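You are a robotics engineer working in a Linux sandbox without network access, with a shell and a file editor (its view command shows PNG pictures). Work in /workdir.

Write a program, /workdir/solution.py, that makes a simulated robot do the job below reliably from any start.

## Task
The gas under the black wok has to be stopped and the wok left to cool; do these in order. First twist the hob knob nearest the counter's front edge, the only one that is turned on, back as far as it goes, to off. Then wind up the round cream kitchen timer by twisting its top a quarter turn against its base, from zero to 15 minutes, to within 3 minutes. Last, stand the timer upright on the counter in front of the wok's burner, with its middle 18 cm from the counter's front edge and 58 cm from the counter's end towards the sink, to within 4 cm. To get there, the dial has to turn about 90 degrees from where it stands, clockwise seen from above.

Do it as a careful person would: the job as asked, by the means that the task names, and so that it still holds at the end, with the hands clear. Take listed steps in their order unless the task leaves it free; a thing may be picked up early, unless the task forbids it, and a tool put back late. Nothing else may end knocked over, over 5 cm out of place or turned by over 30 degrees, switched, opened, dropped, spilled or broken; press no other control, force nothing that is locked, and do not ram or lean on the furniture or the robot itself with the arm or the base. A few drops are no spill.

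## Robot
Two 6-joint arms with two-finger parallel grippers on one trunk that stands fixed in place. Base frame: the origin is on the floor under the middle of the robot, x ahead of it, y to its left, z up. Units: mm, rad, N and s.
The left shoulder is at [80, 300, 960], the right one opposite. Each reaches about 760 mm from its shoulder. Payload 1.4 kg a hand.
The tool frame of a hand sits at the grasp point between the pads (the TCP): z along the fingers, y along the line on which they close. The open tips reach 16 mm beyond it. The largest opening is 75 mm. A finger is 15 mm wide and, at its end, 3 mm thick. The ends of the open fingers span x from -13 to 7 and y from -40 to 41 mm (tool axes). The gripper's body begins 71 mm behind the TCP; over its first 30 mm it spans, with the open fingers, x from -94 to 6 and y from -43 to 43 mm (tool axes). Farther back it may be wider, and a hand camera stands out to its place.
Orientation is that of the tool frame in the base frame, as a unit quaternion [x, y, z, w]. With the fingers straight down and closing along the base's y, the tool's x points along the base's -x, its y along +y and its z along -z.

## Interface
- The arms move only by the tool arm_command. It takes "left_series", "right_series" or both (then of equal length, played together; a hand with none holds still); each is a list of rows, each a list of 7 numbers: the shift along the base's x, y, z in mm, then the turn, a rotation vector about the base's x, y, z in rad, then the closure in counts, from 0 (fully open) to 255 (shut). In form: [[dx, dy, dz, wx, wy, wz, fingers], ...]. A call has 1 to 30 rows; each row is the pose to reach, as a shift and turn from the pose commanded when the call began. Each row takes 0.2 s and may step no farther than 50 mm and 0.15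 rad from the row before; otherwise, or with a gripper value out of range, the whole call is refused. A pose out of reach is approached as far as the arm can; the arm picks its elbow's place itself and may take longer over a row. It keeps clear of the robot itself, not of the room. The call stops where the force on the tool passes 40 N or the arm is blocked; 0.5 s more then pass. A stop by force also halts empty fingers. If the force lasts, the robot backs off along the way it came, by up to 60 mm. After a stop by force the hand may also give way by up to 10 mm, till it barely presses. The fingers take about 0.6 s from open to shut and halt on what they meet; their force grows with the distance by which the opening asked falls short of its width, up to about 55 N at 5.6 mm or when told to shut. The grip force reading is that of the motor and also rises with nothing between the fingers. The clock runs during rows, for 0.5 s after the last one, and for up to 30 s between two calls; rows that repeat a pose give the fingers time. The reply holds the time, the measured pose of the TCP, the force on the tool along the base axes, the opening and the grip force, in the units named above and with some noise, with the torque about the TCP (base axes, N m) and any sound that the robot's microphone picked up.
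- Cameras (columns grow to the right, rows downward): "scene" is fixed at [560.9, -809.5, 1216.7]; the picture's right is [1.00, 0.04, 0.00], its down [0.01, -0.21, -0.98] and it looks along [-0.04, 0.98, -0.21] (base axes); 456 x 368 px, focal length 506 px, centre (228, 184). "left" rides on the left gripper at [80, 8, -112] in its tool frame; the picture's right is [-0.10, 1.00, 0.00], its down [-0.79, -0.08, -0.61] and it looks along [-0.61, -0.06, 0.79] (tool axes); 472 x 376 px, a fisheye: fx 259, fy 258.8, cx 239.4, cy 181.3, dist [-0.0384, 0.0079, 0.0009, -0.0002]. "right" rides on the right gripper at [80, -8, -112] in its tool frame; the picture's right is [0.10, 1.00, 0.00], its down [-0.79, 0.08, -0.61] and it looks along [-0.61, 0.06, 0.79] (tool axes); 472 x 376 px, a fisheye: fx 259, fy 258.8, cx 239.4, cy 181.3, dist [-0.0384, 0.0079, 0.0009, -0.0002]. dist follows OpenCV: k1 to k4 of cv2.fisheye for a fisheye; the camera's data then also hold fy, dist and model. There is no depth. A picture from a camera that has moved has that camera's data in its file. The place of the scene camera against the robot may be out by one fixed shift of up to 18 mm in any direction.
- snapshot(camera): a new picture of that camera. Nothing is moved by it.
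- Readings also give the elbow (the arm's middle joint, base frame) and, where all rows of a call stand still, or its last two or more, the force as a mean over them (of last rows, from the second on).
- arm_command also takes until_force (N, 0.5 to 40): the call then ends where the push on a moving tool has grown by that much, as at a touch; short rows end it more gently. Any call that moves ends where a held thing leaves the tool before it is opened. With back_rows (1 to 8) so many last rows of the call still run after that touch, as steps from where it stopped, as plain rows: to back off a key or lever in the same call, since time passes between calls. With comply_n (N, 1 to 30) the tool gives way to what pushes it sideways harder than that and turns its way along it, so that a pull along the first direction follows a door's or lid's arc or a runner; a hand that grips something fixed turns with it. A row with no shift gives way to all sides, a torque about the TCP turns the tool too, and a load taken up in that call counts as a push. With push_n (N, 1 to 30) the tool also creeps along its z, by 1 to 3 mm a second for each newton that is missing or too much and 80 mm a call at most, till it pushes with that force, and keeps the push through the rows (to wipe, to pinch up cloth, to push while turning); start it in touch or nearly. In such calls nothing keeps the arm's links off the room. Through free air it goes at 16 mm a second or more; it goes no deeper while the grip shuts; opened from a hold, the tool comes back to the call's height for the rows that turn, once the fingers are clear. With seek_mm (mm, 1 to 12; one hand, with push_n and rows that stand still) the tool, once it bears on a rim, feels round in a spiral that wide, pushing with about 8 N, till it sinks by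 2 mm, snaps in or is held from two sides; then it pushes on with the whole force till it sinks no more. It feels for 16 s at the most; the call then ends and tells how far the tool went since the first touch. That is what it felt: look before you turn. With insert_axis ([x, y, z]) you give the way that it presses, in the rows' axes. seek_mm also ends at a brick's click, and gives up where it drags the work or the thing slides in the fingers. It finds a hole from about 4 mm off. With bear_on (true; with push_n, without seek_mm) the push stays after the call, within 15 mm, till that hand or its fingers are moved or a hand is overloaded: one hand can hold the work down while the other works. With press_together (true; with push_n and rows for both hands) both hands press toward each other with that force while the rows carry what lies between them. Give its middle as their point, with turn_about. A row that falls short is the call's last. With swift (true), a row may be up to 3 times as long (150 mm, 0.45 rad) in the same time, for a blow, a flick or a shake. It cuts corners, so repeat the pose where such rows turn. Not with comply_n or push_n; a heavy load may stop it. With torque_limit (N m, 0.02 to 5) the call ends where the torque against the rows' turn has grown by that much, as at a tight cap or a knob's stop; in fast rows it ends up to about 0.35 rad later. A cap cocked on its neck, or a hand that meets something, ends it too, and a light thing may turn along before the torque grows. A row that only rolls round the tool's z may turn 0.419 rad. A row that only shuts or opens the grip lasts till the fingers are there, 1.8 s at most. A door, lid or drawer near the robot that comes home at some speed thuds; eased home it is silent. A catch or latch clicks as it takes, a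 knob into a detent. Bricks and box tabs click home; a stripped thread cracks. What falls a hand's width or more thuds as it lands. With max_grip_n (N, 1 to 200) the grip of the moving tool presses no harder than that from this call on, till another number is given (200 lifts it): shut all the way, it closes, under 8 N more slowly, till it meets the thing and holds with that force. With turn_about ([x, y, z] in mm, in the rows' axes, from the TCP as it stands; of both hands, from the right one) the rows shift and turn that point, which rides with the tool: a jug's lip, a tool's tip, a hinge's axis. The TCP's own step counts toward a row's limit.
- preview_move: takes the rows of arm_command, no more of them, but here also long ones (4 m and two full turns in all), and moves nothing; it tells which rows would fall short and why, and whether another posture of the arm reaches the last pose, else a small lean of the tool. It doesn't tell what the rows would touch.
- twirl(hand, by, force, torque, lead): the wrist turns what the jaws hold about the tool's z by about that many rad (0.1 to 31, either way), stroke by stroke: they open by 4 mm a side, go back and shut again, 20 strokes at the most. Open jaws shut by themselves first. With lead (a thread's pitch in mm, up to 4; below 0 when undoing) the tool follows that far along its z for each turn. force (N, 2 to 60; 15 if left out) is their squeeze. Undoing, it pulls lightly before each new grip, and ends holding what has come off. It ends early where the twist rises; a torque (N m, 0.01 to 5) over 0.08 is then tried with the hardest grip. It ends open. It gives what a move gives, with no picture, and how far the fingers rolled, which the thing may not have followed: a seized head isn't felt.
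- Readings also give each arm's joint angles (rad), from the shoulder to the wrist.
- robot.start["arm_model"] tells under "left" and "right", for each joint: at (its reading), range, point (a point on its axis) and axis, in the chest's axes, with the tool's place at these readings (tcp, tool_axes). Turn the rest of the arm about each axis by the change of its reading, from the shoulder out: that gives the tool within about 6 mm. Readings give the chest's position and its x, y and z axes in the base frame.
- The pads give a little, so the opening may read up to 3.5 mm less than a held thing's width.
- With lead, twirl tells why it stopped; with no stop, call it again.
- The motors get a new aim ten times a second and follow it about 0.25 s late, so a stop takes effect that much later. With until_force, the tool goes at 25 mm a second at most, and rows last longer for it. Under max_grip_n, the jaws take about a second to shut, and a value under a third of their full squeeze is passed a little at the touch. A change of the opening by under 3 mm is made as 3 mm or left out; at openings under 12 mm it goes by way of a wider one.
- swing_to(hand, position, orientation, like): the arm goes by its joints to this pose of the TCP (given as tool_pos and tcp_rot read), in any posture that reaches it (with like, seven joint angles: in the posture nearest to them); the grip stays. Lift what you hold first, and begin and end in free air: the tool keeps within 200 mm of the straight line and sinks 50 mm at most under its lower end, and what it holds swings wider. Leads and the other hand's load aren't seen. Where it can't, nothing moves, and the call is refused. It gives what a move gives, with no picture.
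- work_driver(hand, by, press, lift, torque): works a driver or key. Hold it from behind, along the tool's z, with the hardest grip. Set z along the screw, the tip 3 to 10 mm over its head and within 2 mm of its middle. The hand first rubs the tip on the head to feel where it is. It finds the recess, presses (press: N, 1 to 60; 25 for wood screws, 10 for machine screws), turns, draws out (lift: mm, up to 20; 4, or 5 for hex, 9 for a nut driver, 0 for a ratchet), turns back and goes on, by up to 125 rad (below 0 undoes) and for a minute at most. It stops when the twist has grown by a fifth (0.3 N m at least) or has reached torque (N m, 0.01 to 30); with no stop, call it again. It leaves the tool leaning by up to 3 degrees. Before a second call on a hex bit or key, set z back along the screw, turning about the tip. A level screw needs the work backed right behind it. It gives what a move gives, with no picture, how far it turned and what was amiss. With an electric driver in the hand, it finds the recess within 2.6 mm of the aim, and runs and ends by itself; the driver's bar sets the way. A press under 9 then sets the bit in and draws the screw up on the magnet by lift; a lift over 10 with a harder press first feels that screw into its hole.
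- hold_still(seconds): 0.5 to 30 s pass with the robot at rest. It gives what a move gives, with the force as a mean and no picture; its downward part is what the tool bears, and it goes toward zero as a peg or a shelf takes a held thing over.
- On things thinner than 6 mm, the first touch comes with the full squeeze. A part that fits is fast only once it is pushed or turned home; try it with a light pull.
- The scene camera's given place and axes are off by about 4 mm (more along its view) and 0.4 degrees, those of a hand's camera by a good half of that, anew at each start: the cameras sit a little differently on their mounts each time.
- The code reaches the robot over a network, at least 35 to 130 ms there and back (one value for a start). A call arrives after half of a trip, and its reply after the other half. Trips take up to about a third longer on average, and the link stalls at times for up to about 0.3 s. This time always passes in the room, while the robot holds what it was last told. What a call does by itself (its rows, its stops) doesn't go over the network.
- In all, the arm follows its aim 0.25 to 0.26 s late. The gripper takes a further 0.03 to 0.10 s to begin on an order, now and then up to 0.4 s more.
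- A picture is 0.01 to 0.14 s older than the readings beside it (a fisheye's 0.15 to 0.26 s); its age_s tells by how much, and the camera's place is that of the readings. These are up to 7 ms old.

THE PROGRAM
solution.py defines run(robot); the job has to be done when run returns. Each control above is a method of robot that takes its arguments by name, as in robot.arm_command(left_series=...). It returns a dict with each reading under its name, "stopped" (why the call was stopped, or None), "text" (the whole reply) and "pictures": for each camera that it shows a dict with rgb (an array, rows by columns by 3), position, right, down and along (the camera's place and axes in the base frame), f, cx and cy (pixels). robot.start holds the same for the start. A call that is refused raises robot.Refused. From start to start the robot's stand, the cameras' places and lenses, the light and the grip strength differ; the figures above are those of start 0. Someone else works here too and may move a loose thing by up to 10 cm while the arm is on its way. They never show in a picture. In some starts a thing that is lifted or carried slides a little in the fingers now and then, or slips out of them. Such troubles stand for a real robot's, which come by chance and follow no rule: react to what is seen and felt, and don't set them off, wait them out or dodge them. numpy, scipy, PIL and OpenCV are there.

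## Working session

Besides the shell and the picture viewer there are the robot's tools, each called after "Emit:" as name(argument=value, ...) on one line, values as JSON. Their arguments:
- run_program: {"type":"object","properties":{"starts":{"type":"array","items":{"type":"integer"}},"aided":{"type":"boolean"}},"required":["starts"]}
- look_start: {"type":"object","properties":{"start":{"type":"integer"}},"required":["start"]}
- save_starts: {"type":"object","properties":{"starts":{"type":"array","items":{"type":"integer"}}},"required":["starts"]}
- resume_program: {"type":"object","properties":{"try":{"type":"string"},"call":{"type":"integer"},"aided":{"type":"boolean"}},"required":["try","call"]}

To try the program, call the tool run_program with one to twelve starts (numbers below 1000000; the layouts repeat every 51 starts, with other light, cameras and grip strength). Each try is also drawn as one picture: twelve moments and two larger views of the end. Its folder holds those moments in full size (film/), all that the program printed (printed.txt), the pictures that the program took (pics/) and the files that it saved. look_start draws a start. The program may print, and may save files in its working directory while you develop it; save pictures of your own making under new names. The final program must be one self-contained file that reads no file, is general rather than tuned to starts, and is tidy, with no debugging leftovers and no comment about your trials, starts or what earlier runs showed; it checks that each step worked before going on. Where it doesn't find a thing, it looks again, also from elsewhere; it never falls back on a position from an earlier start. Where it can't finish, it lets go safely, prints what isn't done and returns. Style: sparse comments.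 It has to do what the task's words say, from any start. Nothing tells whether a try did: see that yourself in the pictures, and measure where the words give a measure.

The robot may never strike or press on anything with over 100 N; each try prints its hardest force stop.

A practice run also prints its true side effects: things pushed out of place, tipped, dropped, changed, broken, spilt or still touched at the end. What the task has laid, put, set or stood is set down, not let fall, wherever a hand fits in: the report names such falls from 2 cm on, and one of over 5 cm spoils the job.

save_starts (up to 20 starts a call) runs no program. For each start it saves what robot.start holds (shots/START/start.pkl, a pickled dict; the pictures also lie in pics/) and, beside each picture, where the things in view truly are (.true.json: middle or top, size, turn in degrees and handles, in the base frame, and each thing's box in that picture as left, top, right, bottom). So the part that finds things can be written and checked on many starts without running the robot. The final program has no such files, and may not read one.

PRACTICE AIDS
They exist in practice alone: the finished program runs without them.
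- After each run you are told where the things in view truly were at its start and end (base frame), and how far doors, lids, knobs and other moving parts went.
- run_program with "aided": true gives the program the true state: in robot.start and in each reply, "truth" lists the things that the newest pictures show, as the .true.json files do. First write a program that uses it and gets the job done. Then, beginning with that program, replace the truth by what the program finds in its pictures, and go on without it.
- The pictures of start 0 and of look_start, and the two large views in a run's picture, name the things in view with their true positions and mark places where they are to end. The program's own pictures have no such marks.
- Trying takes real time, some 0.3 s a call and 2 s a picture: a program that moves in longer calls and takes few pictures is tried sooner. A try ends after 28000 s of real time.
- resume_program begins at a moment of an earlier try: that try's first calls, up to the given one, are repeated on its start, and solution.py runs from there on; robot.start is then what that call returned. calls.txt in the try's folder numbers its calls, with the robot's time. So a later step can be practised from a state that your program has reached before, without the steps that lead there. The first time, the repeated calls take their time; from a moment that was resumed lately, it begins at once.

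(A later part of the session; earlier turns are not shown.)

```bash
cd /workdir && cat solution.py
```

```text
"""Turn the gas off, wind the kitchen timer to 15 minutes and stand it in front of the wok.

The right hand works the knob, the left hand the timer. Both are steered by their own cameras:
the knob and the timer are found by fitting their known shapes, and fitted anew as a hand closes in.
Lengths are in mm, angles in degrees unless they are rotation vectors.
"""
from collections import namedtuple

import cv2
import numpy as np
from scipy import ndimage
from scipy.spatial.transform import Rotation

FROM_FRONT, FROM_END = 180, 580
DIAL_AIM, DIAL_RANGE = 97, (80, 103)  # the dial runs back while the timer is being placed
HOB_THICKNESS = 6
SEAM, BAND_TOP = 34.5, 50.5
BASE_GRIP, TOP_GRIP = 28, 61  # heights of the hand over the timer's foot
PRESS_DOWN, EASE_UP = 52, -15  # how far the soft arm is sent below where it holds the timer
BOLD_TICKS = [2, 5, 6, 9, 10, 13, 14]  # the minute marks that stand out in each quarter of the dial
SIDE_ANGLES = np.arange(-62, 62.1, 0.5)
UP = np.array([0.0, 0.0, 1.0])

# The open gripper in the left hand's picture, in pixels from the centre; mirrored for the right.
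GRIPPER = np.array([(90, 200), (135, 150), (182, 80), (158, 30), (118, -10), (72, -48), (56, -48),
                    (56, 72), (-14, 80), (-14, 104), (-48, 104), (-48, -36), (-76, -36), (-168, 72),
                    (-168, 88), (-120, 150), (-60, 200)])

# Poses to look from: place of the hand, heading, tilt.
RIGHT_LOOKOUTS = [((400, -280, 1120), 0, 35), ((420, -240, 1110), -8, 38), ((370, -310, 1130), 8, 42)]
EDGE_LOOKOUTS = [((440, 180, 1060), -65, 28), ((430, 215, 1060), -68, 33), ((420, 140, 1070), -70, 32)]
LEFT_LOOKOUTS = [((380, 190, 1130), -45, 40), ((330, 250, 1090), -10, 38), ((350, 100, 1110), -25, 42)]
REST = {"left": ((330, 300, 1050), -10, 25), "right": ((300, -340, 1050), 0, 20)}


class Setback(Exception):
    """A step went wrong and may be tried again."""


class Unfinished(Exception):
    """The job cannot go on."""


def unit(v):
    return v / (np.linalg.norm(v, axis=-1, keepdims=True) + 1e-12)


def turn(rotvec):
    return Rotation.from_rotvec(rotvec).as_matrix()


def radial(angle):
    return np.stack([np.cos(angle), np.sin(angle), np.zeros_like(angle)], -1)


def soft(x, scale):
    return x / (np.abs(x) + scale)


def pointing(heading, tilt):
    """Tool axes for fingers that lean from straight down towards the heading and close level."""
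    return Rotation.from_euler("ZY", [heading, 180 - tilt], degrees=True).as_matrix()


def sample(image, pixels):
    count = pixels.size // 2
    padded = np.zeros((-(-count // 1024) * 1024, 2), np.float32)
    padded[:count] = pixels.reshape(-1, 2)
    values = cv2.remap(image, padded.reshape(-1, 1024, 2), None, cv2.INTER_LINEAR)
    return values.reshape(len(padded), -1)[:count].reshape(pixels.shape[:-1] + image.shape[2:])


class View:
    """A hand camera's picture. Its tones are log brightness, warmth, purple and 'not hidden'."""

    def __init__(self, picture, side):
        self.rgb = np.asarray(picture["rgb"], np.float32)
        self.pos = np.array(picture["position"], float)
        self.axes = Rotation.from_matrix(np.transpose([picture[k] for k in ("right", "down", "along")])).as_matrix()
        self.focal = np.array([picture["f"], picture["fy"]])
        self.centre = np.array([picture["cx"], picture["cy"]])
        self.lens = np.r_[np.array(picture["dist"])[::-1], 1]
        self.free = np.zeros(self.rgb.shape[:2], np.float32)
        cv2.circle(self.free, [int(c) for c in self.centre], 262, 1, -1)
        gripper = GRIPPER * [1 if side == "left" else -1, 1] + self.centre
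        cv2.fillPoly(self.free, [gripper.astype(np.int32)], 0)
        self.free[:2] = self.free[-2:] = self.free[:, :2] = self.free[:, -2:] = 0
        mix = np.float32([[1 / 3, 1, 0.5], [1 / 3, 0, -1], [1 / 3, -1, 0.5]])
        tones = np.log(cv2.GaussianBlur(self.rgb, (0, 0), 0.6) + 10) @ mix
        self.tones = np.dstack([tones[..., 0], cv2.GaussianBlur(tones[..., 1:], (0, 0), 0.8), self.free])

    def pixel(self, points):
        local = (points - self.pos) @ self.axes
        off_axis = np.hypot(local[..., 0], local[..., 1]) + 1e-9
        angle = np.arctan2(off_axis, local[..., 2])
        bent = angle * np.polyval(self.lens, angle * angle)
        return local[..., :2] * (bent / off_axis)[..., None] * self.focal + self.centre

    def ray(self, pixels):
        flat = (pixels - self.centre) / self.focal
        angle = bent = np.hypot(flat[..., 0], flat[..., 1])[..., None] + 1e-9
        for _ in range(6):
            angle = bent / np.polyval(self.lens, angle * angle)
        return np.concatenate([flat * np.sin(angle) / bent, np.cos(angle)], -1) @ self.axes.T

    def at(self, points):
        return sample(self.tones, self.pixel(points))

    def line_votes(self, turns):
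        """How well the picture's straight lines follow the room's axes under each small turn."""
        grey = cv2.GaussianBlur(self.tones[..., 0], (0, 0), 0.8)
        slopes = [cv2.Sobel(grey, -1, 1, 0) / 8, cv2.Sobel(grey, -1, 0, 1) / 8]
        edges = cv2.Canny(*[(s * 2000).astype(np.int16) for s in slopes], 20, 40, L2gradient=True)
        row, col = np.nonzero(edges * self.free)
        pixels, slope = np.c_[col, row], np.dstack(slopes)[row, col]
        strength = np.minimum(np.linalg.norm(slope, axis=1) / 0.04, 1)
        rays = self.ray(pixels)
        across = unit(self.ray(pixels + unit(slope)) - rays)
        count, bins = len(turns), 2520
        votes = np.zeros((count,) * 3)
        for a, b, c in ((0, 1, 2), (1, 2, 0), (2, 0, 1)):
            fit = (across * unit(np.cross(np.eye(3)[a], rays))).sum(1)
            keep = (np.abs(fit) > 0.95) & (np.abs(rays[:, a]) < 0.96)
            ray, weight = rays[keep], np.tile((np.sign(fit) * strength)[keep], count)
            sharpness = np.zeros((count, count))
            for i, about_b in enumerate(turns):
                angle = np.arctan2(ray[:, c] - about_b * ray[:, a], ray[:, b] + turns[:, None] * ray[:, a])
                cell = ((angle + np.pi) * 400).astype(int) + bins * np.arange(count)[:, None]
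                fan = np.bincount(cell.ravel(), weight, bins * count).reshape(count, bins).astype(float)
                sharpness[i] = (cv2.GaussianBlur(fan, (7, 1), 1.0) ** 2).sum(1)
            votes += np.moveaxis(sharpness[None], (0, 1, 2), (a, b, c)) / np.sqrt(np.median(sharpness) + 1)
        return ndimage.gaussian_filter(votes, 0.7)


# An upright round thing: both rims as (radius, height, rounding), and how a fit of it is scored.
Shape = namedtuple("Shape", "bottom top score")


def facing(view, feet, radius):
    to = view.pos - feet
    half = np.arccos(np.minimum(radius / np.hypot(to[:, :1], to[:, 1:2]), 0.99))
    return np.arctan2(to[:, 1:2], to[:, :1]), half


def outline(view, feet, shape):
    """Points and outward normals of the silhouette's top, bottom and two sides, for each foot."""
    face, half = facing(view, feet, shape.bottom[0])
    spread = np.linspace(-1, 1, 15)
    parts = []
    for (radius, height, rounding), sign in ((shape.top, 1), (shape.bottom, -1)):
        height = height - sign * rounding
        far_side = (view.pos[2] - feet[:, 2:] - height) * sign > 0
        angle = np.where(far_side, face + np.pi + (np.pi - half) * spread, face + half * spread)
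        rim = feet[:, None] + (radius - rounding) * radial(angle) + height * UP
        normal = unit(np.cross(radial(angle + np.pi / 2), rim - view.pos))
        normal *= np.sign((normal * (radial(angle) + sign * UP)).sum(-1, keepdims=True))
        parts.append((rim + rounding * normal, normal))
    radii = np.linspace(shape.bottom[0], shape.top[0], 8)[:, None]
    heights = np.linspace(shape.bottom[2] + 3, shape.top[1] - shape.top[2] - 3, 8)[:, None]
    for side in (-1, 1):
        normal = radial(face + side * half)
        parts.append((feet[:, None] + radii * normal + heights * UP, normal))
    return parts


def arc(view, feet, radius, height, count=15, share=0.8):
    """Points on the near side of a level ring, and the way up from them as the camera sees it."""
    face, half = facing(view, feet, radius)
    angle = face + half * share * np.linspace(-1, 1, count)
    points = feet[:, None] + radius * radial(angle) + height * UP
    upward = unit(np.cross(radial(angle + np.pi / 2), points - view.pos))
    return points, upward * np.sign(upward[..., 2:])


def seen_mean(values, tones, doubt=1.5):
    return (values * tones[..., 3]).sum(1) / (tones[..., 3].sum(1) + doubt)


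def edge_strength(view, part, gap, contrast):
    points, normal = part
    inner, outer = view.at(points - gap * normal), view.at(points + gap * normal)
    return seen_mean(contrast(inner, outer), np.minimum(inner, outer))


def knob_score(view, feet, gap):
    """A plain dark body on a plain lighter ground."""
    parts = outline(view, feet, KNOB)
    ground = np.concatenate([view.at(points + (gap + 4) * normal) for points, normal in parts[1:]], 1)
    body = np.concatenate([view.at(arc(view, feet, 17, z, 5, 0.55)[0]) for z in (7, 13, 19)], 1)[..., 0]
    level = ground[..., 0].mean(1, keepdims=True)

    def darker(inner, outer):
        return soft(np.exp(outer[..., 0] - level) - np.exp(inner[..., 0] - level), 0.2)

    top, bottom, left, right = [edge_strength(view, part, gap, darker) for part in parts]
    return (0.6 * top + bottom + 1.5 * np.minimum(left, right) + 0.5 * soft(level[:, 0] - body.mean(1), 0.5)
            - 0.7 * soft(ground[..., 0].std(1), 0.3) - 0.3 * soft(body.std(1), 0.2) - ground[..., 1].std(1))


def timer_score(view, feet, gap):
    """A pale cap, a white band and a dark seam over a smooth base."""

    def differs(inner, outer):
        return soft(np.linalg.norm((inner - outer)[..., :3] * [1, 1.5, 1.5], axis=-1), 0.2)

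    def around(height):
        points, upward = arc(view, feet, 31, height)
        return [view.at(points + step * max(gap, 1.5) * upward) for step in (1, 0, -1)]

    def paleness(tones):
        return seen_mean(tones[..., 0] - np.abs(tones[..., 1]), tones, 1e-3)

    parts = outline(view, feet, TIMER)
    top, bottom, left, right = [edge_strength(view, part, gap, differs) for part in parts]
    band, seam, base = around(SEAM)
    cap, _, band_top = around(BAND_TOP)
    wall = np.stack([view.at(arc(view, feet, 31, z, 9)[0])[..., 0] for z in (8, 15, 22, 29)], 1)
    cap_ring = view.at(arc(view, feet, 31, 56)[0])[..., 0]
    lid = view.at(feet[:, None] + 16 * radial(np.arange(7) * 0.9) + TIMER.top[1] * UP)
    ground = np.concatenate([view.at(points + 10 * normal) for points, normal in parts[2:]], 1)
    return (1.2 * top + 0.3 * bottom + 1.3 * np.sqrt(left * right)
            + 0.7 * soft(paleness(lid) - paleness(ground), 0.5) * lid[..., 3].mean(1) * ground[..., 3].max(1)
            + 1.1 * seen_mean(soft((np.minimum(band, base) - seam)[..., 0], 0.1), base)
            + 0.8 * seen_mean(soft((band - base)[..., 0], 0.2), base)
            + 0.2 * seen_mean(soft((base - band)[..., 1], 0.08), base)
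            + 0.5 * seen_mean(soft((cap - band_top)[..., 1], 0.05), cap)
            - 0.4 * soft(np.abs(np.diff(cap_ring, 2)), 0.05).mean(1)
            - 1.6 * soft(np.abs(np.diff(wall, axis=1)), 0.1).mean((1, 2))
            - 0.8 * (1 - seam[..., 3].mean(1)))


KNOB = Shape((17.5, 0, 2), (17, 26.5, 1), knob_score)
TIMER = Shape((31, 0, 5), (31, 61.5, 8), timer_score)


def refine(view, shape, foot):
    radius, middle = shape.bottom[0], shape.top[1] / 2 * UP
    cube = np.stack(np.meshgrid(*[np.arange(-2, 3)] * 3), -1).reshape(-1, 3)
    for scale in (0.08, 0.05, 0.03, 0.015):
        sight = foot + middle - view.pos
        sideways = unit(np.cross(sight, UP))
        feet = foot + scale * cube @ [0.6 * sight, radius * sideways, radius * np.cross(unit(sight), sideways)]
        scores = shape.score(view, feet, max(scale * radius, 0.9 * np.linalg.norm(sight) / view.focal[0]))
        foot = feet[scores.argmax()]
    return scores.max(), foot


def search(view, shape, low, high, tries, least=1.05, fine=1):
    """Fits of the shape with its foot in the box from low to high, as (score, foot), the best first."""
    radius, middle = shape.bottom[0], shape.top[1] / 2 * UP
    rows, cols = view.free.shape
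    feet = []
    nearest = max(np.linalg.norm(np.clip(view.pos - middle, low, high) + middle - view.pos), 3 * radius)
    farthest = nearest + np.linalg.norm(np.subtract(high, low))
    for distance in np.exp(np.arange(np.log(nearest), np.log(farthest), 0.11 / fine ** 1.5)):
        step = max(1.5, view.focal[0] * radius / distance / 7 / fine)
        pixels = np.stack(np.meshgrid(np.arange(0, cols, step), np.arange(0, rows, step)), -1).reshape(-1, 2)
        some = view.pos + distance * view.ray(pixels[sample(view.free, pixels) > 0.5]) - middle
        aside = np.linalg.norm((some - view.pos)[:, :2], axis=1) > 1.6 * radius
        feet.append(some[((some > low) & (some < high)).all(1) & aside])
    feet = np.concatenate(feet)
    if not len(feet):
        return []
    gap = radius / 9 / fine ** 0.5
    scores = np.concatenate([shape.score(view, feet[i:i + 3000], gap) for i in range(0, len(feet), 3000)])
    fits = []
    while len(fits) < tries and np.isfinite(scores.max()):
        foot = feet[scores.argmax()]
        fits.append(refine(view, shape, foot))
        sight = foot + middle - view.pos
        beside = np.linalg.norm(np.cross(feet - foot, unit(sight)), axis=1)
        scores[(beside < 0.4 * radius) & (np.abs((feet - foot) @ sight) < 0.2 * sight @ sight)] = -np.inf
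    good = [(score, foot) for score, foot in fits
            if score > least and (np.abs(foot - np.clip(foot, low, high)) < 12).all()]
    return sorted(good, key=lambda fit: -fit[0])


def find_near(view, shape, foot, slack):
    """A weaker fit is trusted where the thing's place is already well known."""
    box = np.array([slack, slack, 25])
    least, fine = (0.8, 2) if slack < 50 else (1.0, 1)
    fits = search(view, shape, foot - box, foot + box, 8, least, fine)
    return fits[0][1] if fits else None


def find_front_knob(view):
    """The foot of the nearest knob that has another one in a row behind it."""
    feet = [foot for _, foot in search(view, KNOB, [450, -450, 870], [1000, -50, 945], 16, 1.1)]
    in_row = [a for a in feet if any(b[0] > a[0] + 70 and abs(b[1] - a[1]) < 15 for b in feet)]
    if not in_row:
        return None
    front = min(foot[0] for foot in in_row)
    return next(foot for foot in in_row if foot[0] < front + 60)


def knob_pointer(view, foot):
    """The heading of the white mark on the knob; when off, it points to the wall."""
    headings = np.arange(-180, 180, 3)
    spokes = foot + np.arange(7, 16)[:, None, None] * radial(np.radians(headings)) + KNOB.top[1] * UP
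    return headings[view.at(spokes)[..., 0].mean(0).argmax()]


def flame_burns(view):
    red, green, blue = np.moveaxis(view.rgb, 2, 0)
    row, col = np.nonzero((blue > 120) & (blue > 2.2 * red) & (blue > 1.4 * green))
    over_hob = view.ray(np.c_[col, row])[:, 1] > 0.1
< truncated lines 307-329 >
..._ANGLES
    return headings, view.at(foot + 31 * radial(np.radians(headings)) + heights[:, None, None] * UP)


def find_index(view, foot):
    """The heading of the red index on the timer's base, or None if it is out of sight."""
    headings, strip = unroll(view, foot, np.arange(24.5, 32, 0.5))
    red = (strip[..., 1] + strip[..., 2]).mean(0)
    red = ndimage.uniform_filter1d(red - ndimage.median_filter(red, 31), 4) * (np.abs(SIDE_ANGLES) < 52)
    return headings[red.argmax()] if red.max() > 0.15 else None


def read_dial(view, foot, index, expected):
    """The dial's angle, from a match of its numerals and ticks, which repeat only every half turn."""
    angles = np.arange(-15, 165, 0.5)
    match = 0.12 * (np.abs(angles - expected) < 20)
    for rows, marks, period, width in (((43.5, 49.5), [0], 10, 5.0), ((36.5, 40.5), BOLD_TICKS, 15, 1.5)):
        headings, strip = unroll(view, foot, np.arange(*rows, 0.5))
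        shade = strip[..., 0].mean(0)
        ink = np.minimum(ndimage.grey_closing(shade, int(10 * width)) - shade, 0.4)
        weight = np.cos(np.radians(SIDE_ANGLES) * 1.45)
        ink = unit((ink - np.average(ink, weights=weight)) * weight)
        minutes = (headings - index + angles[:, None]) / 6
        apart = np.abs((minutes[..., None] - marks + period / 2) % period - period / 2).min(-1)
        match = match + unit(np.exp(-0.5 * (6 * apart / width) ** 2)) @ ink
    return angles[match.argmax()]


class Hand:
    def __init__(self, robot, side):
        self.robot, self.side = robot, side
        self.yaw_axis = np.array([60.0, 300.0 if side == "left" else -300.0])
        self.closure = 0
        self.votes = np.zeros((33, 33, 33))
        self.skew = np.eye(3)  # from the tool's axes as read to its true ones
        self.note(robot.start)

    def note(self, reply):
        self.pos = np.array(reply[self.side + "_tool_pos"], float)
        self.rot = Rotation.from_quat(reply[self.side + "_tcp_rot"]).as_matrix()
        self.width = reply[self.side + "_grip_width"]

    def bearing(self, place):
        """Heading and distance of a place from this arm's root."""
        x, y = place[:2] - self.yaw_axis
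        return np.degrees(np.arctan2(y, x)), np.hypot(x, y)

    def move(self, shift=(0, 0, 0), spin=(0, 0, 0), step=25, spin_step=0.12, **options):
        count = int(np.clip(np.ceil(max(np.linalg.norm(shift) / step, np.linalg.norm(spin) / spin_step)), 1, 29))
        rows = [(np.r_[shift, spin] * min(i / count, 1)).tolist() + [self.closure] for i in range(1, count + 2)]
        reply = self.robot.arm_command(**{self.side + "_series": rows}, **options)
        self.note(reply)
        return reply["stopped"]

    def go(self, pos, rot, step=25, within=2.0):
        """The joints are soft, so what is still missing is asked for again."""
        for _ in range(3):
            stopped = self.move(pos - self.pos, Rotation.from_matrix(rot @ self.rot.T).as_rotvec(), step)
            miss = np.linalg.norm(pos - self.pos)
            if stopped or miss > 30:
                raise Setback(stopped or f"the {self.side} hand fell short of its aim")
            if miss < within:
                break

    def visit(self, place, heading, tilt):
        self.go(np.array(place, float), pointing(heading, tilt), 30, 15)

    def grip(self, closure, **options):
        self.closure = closure
        self.move(**options)

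    def rise(self):
        """Let go and draw back from the counter."""
        self.grip(0)
        if self.pos[2] < 1015:
            self.move(-self.rot[:, 2] * min(110, (1030 - self.pos[2]) / max(-self.rot[2, 2], 0.3)), step=15)

    def look(self):
        """A picture, with the camera's axes set right by the straight lines of the room."""
        view = View(self.robot.snapshot(camera=self.side)["pictures"][self.side], self.side)
        turns = np.radians(np.linspace(-8, 8, 33))
        self.votes = view.line_votes(turns) + 0.7 * ndimage.gaussian_filter(self.votes, 2)
        self.skew = turn(turns[np.array(np.unravel_index(self.votes.argmax(), self.votes.shape))])
        view.axes, view.pos = self.skew @ view.axes, self.pos + self.skew @ (view.pos - self.pos)
        return view

    def look_for(self, finder, lookouts):
        for lookout in lookouts:
            try:
                self.visit(*lookout)
            except Setback as setback:
                print("looking round:", setback)
                continue
            found = finder(self.look())
            if found is not None:
                return found
        return None

    def measure(self, finder, lookouts):
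        """A length on which two views agree."""
        values = []
        for lookout in 2 * lookouts:
            value = self.look_for(finder, [lookout])
            if value is not None:
                for other in values:
                    if abs(value - other) < 15:
                        return (value + other) / 2
                values.append(value)
        raise Unfinished("an edge of the counter was not found")

    def close_in(self, shape, foot, offset, rot, slack=25, step=15):
        """Go to an offset from a thing and look, until it is where it was thought to be."""
        for _ in range(3):
            self.go(foot + offset, rot, step)
            view = self.look()
            before, foot = foot, find_near(view, shape, foot, slack)
            if foot is None:
                raise Setback("it was lost from sight")
            if np.linalg.norm(foot - before) < 8:
                return (2 * foot + before) / 3, view
        return foot, view


class Job:
    def __init__(self, robot):
        self.left, self.right = Hand(robot, "left"), Hand(robot, "right")
        self.knob = self.timer = self.front = self.end = self.height = None
        self.dial = 0
        self.lookouts = LEFT_LOOKOUTS
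        self.open_steps = ["turn the gas off", "wind the timer", "stand the timer in its place"]

    def work(self):
        for hand in (self.left, self.right):
            hand.go(np.r_[hand.pos[:2], 1030], pointing(0, 12), within=15)
        self.stop_gas()
        self.measure_counter()
        self.set_timer()

    def stop_gas(self):
        hand = self.right
        for _ in range(4):
            try:
                if self.knob is None:
                    self.knob = hand.look_for(find_front_knob, RIGHT_LOOKOUTS)
                if self.knob is None:
                    raise Unfinished("no row of knobs is in sight")
                self.view_knob()
                turned = self.turn_knob()
                hand.rise()
                view = self.view_knob()
                if not flame_burns(view) and (abs(knob_pointer(view, self.knob)) < 14 or turned < 10):
                    self.open_steps.pop(0)
                    return
            except Setback as setback:
                print("knob:", setback)
                hand.rise()
                self.knob = None
        raise Unfinished("the knob could not be brought to its stop")

    def view_knob(self):
        self.right.visit(self.knob + [-185, -25, 150], 5, 38)
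        view = self.right.look()
        self.knob = find_front_knob(view)
        if self.knob is None:
            raise Setback("it was lost from sight")
        return view

    def turn_knob(self):
        """Strokes anticlockwise until a fresh grip gains nothing more; returns the angle turned."""
        hand, hold = self.right, 25 * UP
        rot = pointing(11, np.interp(hand.bearing(self.knob)[1], [600, 675], [45, 56]))
        for standoff in (90, 40, 0):
            self.knob, _ = hand.close_in(KNOB, self.knob, hold - standoff * rot[:, 2], rot)
        self.height = self.knob[2] - HOB_THICKNESS
        turned = 0
        for _ in range(12):
            hand.go(self.knob + hold, rot, 10, 3.5)
            hand.grip(255, max_grip_n=20)
            if not 30 < hand.width < 39:
                raise Setback("the fingers missed it")
            before = hand.rot
            stalled = hand.move(spin=np.radians(22) * UP, spin_step=0.053, torque_limit=0.25)
            gained = Rotation.from_matrix(hand.rot @ before.T).as_rotvec(degrees=True)[2]
            turned += gained
            hand.grip(0)
            if stalled and gained < 6:
                return turned
        raise Setback("no stop was felt")

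    def measure_counter(self):
        def end(view):
            return find_border(view, 1, self.knob[0] + np.arange(-120, 200, 4), self.height)

        def front(view):
            return find_border(view, 0, view.pos[1] - np.arange(80, 330, 4), self.height)

        self.end = self.right.measure(end, RIGHT_LOOKOUTS)
        self.right.visit(*REST["right"])
        self.front = self.left.measure(front, EDGE_LOOKOUTS)

    def locate_timer(self):
        def finder(view):
            fits = search(view, TIMER, [self.front, self.end, self.height - 25],
                          [self.front + 310, self.end + 750, self.height + 25], 12)
            return fits[0][1] if fits else None

        self.timer = self.left.look_for(finder, self.lookouts)
        self.lookouts = self.lookouts[1:] + self.lookouts[:1]
        if self.timer is None:
            self.timer = self.right.look_for(finder, RIGHT_LOOKOUTS)
            self.right.visit(*REST["right"])
        if self.timer is None:
            raise Unfinished("the timer is not in sight")

    def set_timer(self):
        """Look at the timer and do what it needs next, until it is both wound and in its place."""
        goal = np.array([self.front + FROM_FRONT, self.end + FROM_END])
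        bench = goal - [90, 0]  # clear of the wok, and near enough for a grip from above
        for _ in range(16):
            try:
                if self.timer is None:
                    self.locate_timer()
                rot, reading = self.face_timer()
                placed = np.linalg.norm(self.timer[:2] - goal) < 15
                wound = reading is not None and DIAL_RANGE[0] + (0 if placed else 4) < reading < DIAL_RANGE[1]
                self.open_steps = ["wind the timer"] * (not wound) + ["stand the timer in its place"]
                if wound and placed:
                    self.open_steps = []
                    return
                if wound:
                    self.carry(rot, goal)
                elif np.linalg.norm(self.timer[:2] - bench) > 28:
                    self.carry(rot, bench)
                elif reading is None:
                    self.twist(80, EASE_UP)
                else:
                    self.twist(reading - DIAL_AIM, PRESS_DOWN)
                    self.dial = DIAL_AIM
            except Setback as setback:
                print("timer:", setback)
                self.left.rise()
                self.timer = None
        raise Unfinished("too many tries with the timer")

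    def face_timer(self):
        """Stop just short of the timer's base; returns the hand's axes and what the dial shows, if seen."""
        hand, hold = self.left, BASE_GRIP * UP
        heading, distance = hand.bearing(self.timer)
        rot = hand.skew.T @ pointing(heading, np.interp(distance, [400, 660], [45, 55]))
        if np.linalg.norm(hand.pos - self.timer - hold + 75 * rot[:, 2]) > 45:
            self.timer, _ = hand.close_in(TIMER, self.timer, hold - 135 * rot[:, 2], rot, 120, 25)
        self.timer, view = hand.close_in(TIMER, self.timer, hold - 75 * rot[:, 2], rot)
        _, foot = refine(view, TIMER, self.timer)
        index = find_index(view, foot)
        if index is None:
            return rot, None
        self.dial = read_dial(view, foot, index, self.dial)
        return rot, self.dial

    def holding(self):
        return 57.5 < self.left.width < 65

    def check_hold(self):
        if not self.holding():
            raise Setback("it is not between the fingers")

    def carry(self, rot, place):
        hand, hold = self.left, BASE_GRIP * UP
        hand.go(self.timer + hold, rot, 10)
        hand.grip(255, max_grip_n=200)
        self.check_hold()
        start = hand.pos
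        try:
            self.ferry(rot, place, start[2])
        finally:
            if self.holding() and not self.set_down(start[2]):
                self.ferry(rot, start[:2], start[2])
                self.set_down(start[2])
        self.check_hold()
        self.timer = hand.pos - hold
        hand.grip(0)
        hand.go(self.timer + hold - 75 * rot[:, 2], rot, 12, 20)

    def ferry(self, rot, place, level):
        """Just clear of the counter, in short legs so that the height stays in check."""
        hand = self.left
        hand.go(np.r_[hand.pos[:2], level + 20], rot, 6, 9)
        legs = int(np.linalg.norm(place - hand.pos[:2]) / 60) + 1
        for stop in np.linspace(hand.pos[:2], place, legs + 1)[1:]:
            self.check_hold()
            hand.go(np.r_[stop, level + 15], rot, 15, 15)
        hand.go(np.r_[place, hand.pos[2]], rot, 15, 8)

    def set_down(self, level):
        """Lower the timer until it sinks no more, then ease off. False if nothing is there to bear it."""
        hand = self.left
        aim = min(level - 4, hand.pos[2] - 10)
        hand.move((aim - hand.pos[2]) * UP, step=5)
        for _ in range(5):
            above, aim = hand.pos[2], aim - 8
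            hand.move(-8 * UP, step=4)
            if not self.holding() or above - hand.pos[2] < 3:
                if hand.pos[2] - aim > 22:
                    hand.move((hand.pos[2] - aim - 14) * UP, step=6)
                return True
        return False

    def twist(self, angle, press):
        """Turn the timer's top from above: pressed down its base stays, eased up it turns along."""
        hand = self.left
        heading = hand.bearing(self.timer)[0] - angle / 2
        self.timer, _ = hand.close_in(TIMER, self.timer, 115 * UP, hand.skew.T @ pointing(heading, 22), 30)
        rot = hand.skew.T @ pointing(heading, 10)
        self.timer, _ = hand.close_in(TIMER, self.timer, 90 * UP, rot, 20)
        hand.go(self.timer + TOP_GRIP * UP, rot, 8)
        hand.grip(255, max_grip_n=200)
        self.check_hold()
        spin = np.radians(angle + 2 * np.sign(angle)) * hand.skew.T @ UP
        if (hand.move(-press * UP, step=6) or hand.move(spin=spin, spin_step=0.085)
                or hand.move((press - 6) * UP, step=6)):
            raise Setback("the twist was cut short")
        hand.grip(0)
        hand.move(50 * UP, -0.2 * hand.rot[:, 1], 10)

    def withdraw(self):
        for hand in (self.left, self.right):
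            hand.rise()
            try:
                hand.visit(*REST[hand.side])
            except Setback as setback:
                print(setback)


def run(robot):
    job = Job(robot)
    try:
        job.work()
    except (Unfinished, Setback, robot.Refused) as problem:
        print(f"Stopped: {problem}. Not done: {', '.join(job.open_steps)}.")
    job.withdraw()
    if not job.open_steps:
        print(f"Gas off; the timer stands in its place and shows {job.dial / 6:.1f} minutes.")
```

View /workdir/runs/026_start1078/film.png

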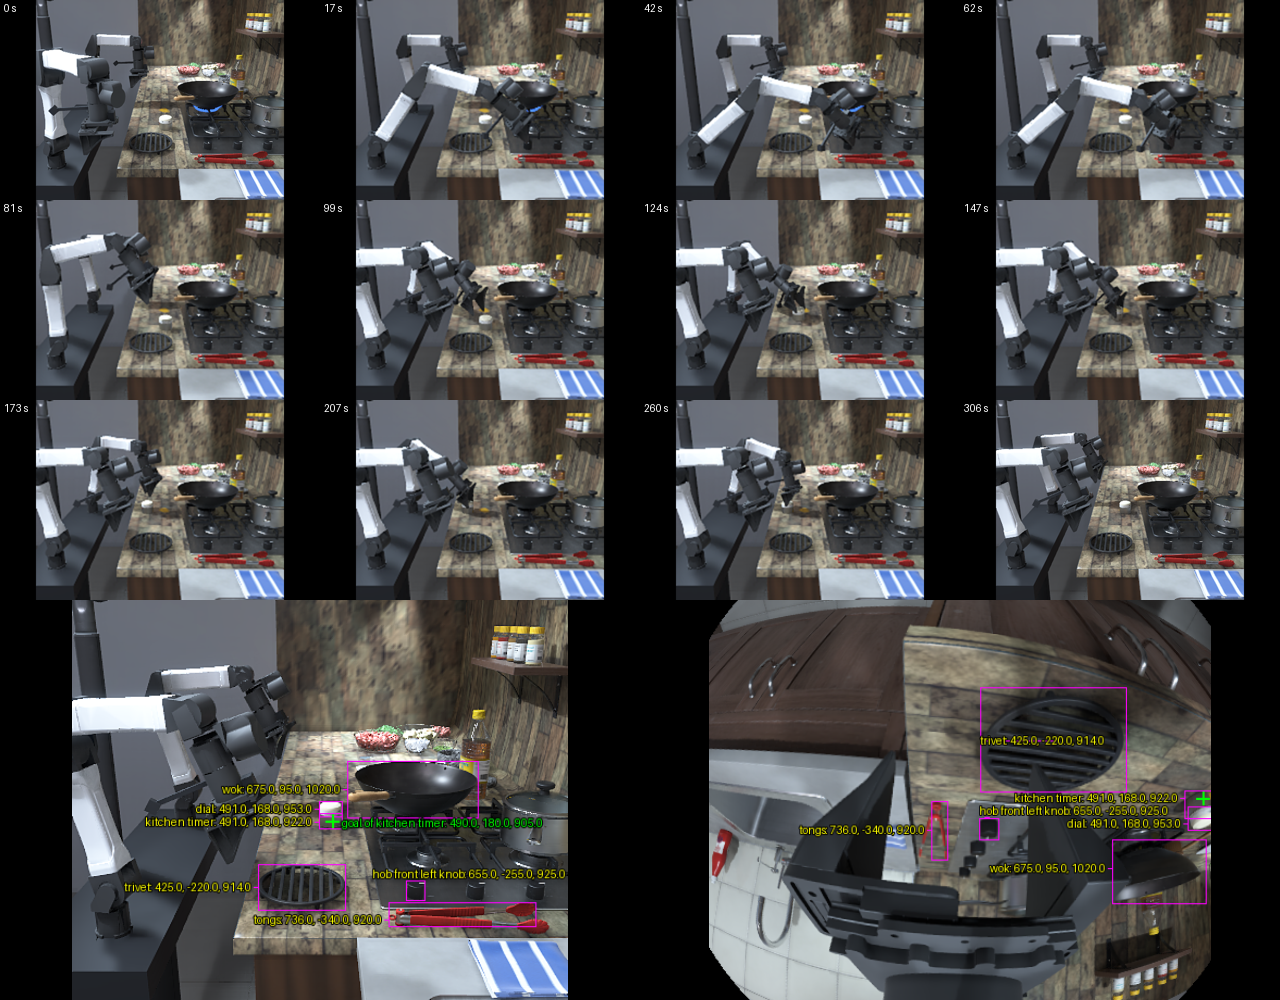

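```bash
cd /workdir && ls runs/026_start1078/pics | grep png | tr '\n' ' '; echo; for d in runs/026_*; do echo "$d: $(md5sum < $d/solution.py | cut -c1-8) | $(tr '\n' '|' < $d/printed.txt | cut -c1-260)"; done
```

```text
000_left.png 000_right.png 000_scene.png 005_right.png 007_right.png 011_right.png 016_right.png 019_right.png 021_right.png 056_right.png 058_right.png 061_right.png 065_left.png 067_left.png 069_left.png 073_left.png 078_left.png 103_left.png 106_left.png 110_left.png 131_left.png 134_left.png 136_left.png 139_left.png 141_left.png 152_left.png 155_left.png 157_left.png 174_left.png 176_left.png 194_left.png 197_left.png 199_left.png 212_left.png 215_left.png 218_left.png 235_left.png 
runs/026_start1071: f434f11b | Gas off; the timer stands in its place and shows 15.2 minutes.|
runs/026_start1072: f434f11b | Gas off; the timer stands in its place and shows 15.9 minutes.|
runs/026_start1073: f434f11b | timer: stopped in row 5 (left hand): the held thing left the tool; the commanded pose is now the measured one|Gas off; the timer stands in its place and shows 16.1 minutes.|
runs/026_start1074: f434f11b | Gas off; the timer stands in its place and shows 15.2 minutes.|
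runs/026_start1075: f434f11b | Gas off; the timer stands in its place and shows 15.8 minutes.|
runs/026_start1076: f434f11b | Gas off; the timer stands in its place and shows 15.6 minutes.|
runs/026_start1077: f434f11b | Gas off; the timer stands in its place and shows 15.0 minutes.|
runs/026_start1078: f434f11b | timer: stopped in row 3 (left hand): the arm was blocked; the commanded pose is now the measured one|Gas off; the timer stands in its place and shows 15.7 minutes.|
runs/026_start1080: f434f11b | Gas off; the timer stands in its place and shows 13.9 minutes.|
runs/026_start1083: f434f11b | Gas off; the timer stands in its place and shows 16.2 minutes.|
runs/026_start1086: f434f11b | Gas off; the timer stands in its place and shows 15.2 minutes.|
runs/026_start1087: f434f11b | Gas off; the timer stands in its place and shows 15.5 minutes.|
```

View /workdir/runs/026_start1078/film/06_124s.png

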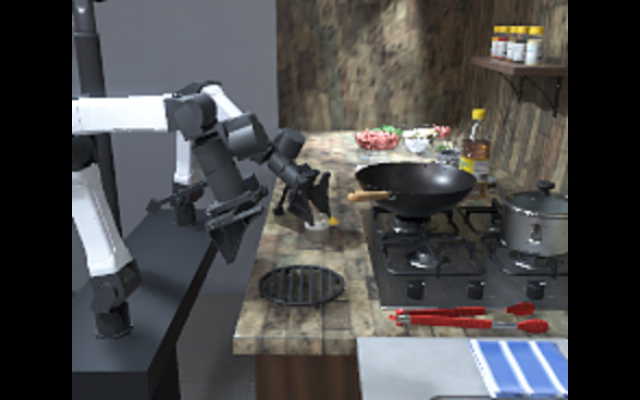

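View /workdir/runs/026_start1078/pics/103_left.png

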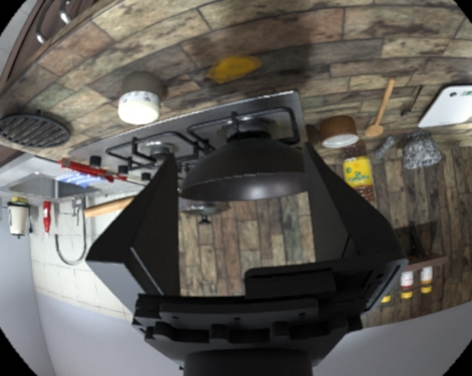

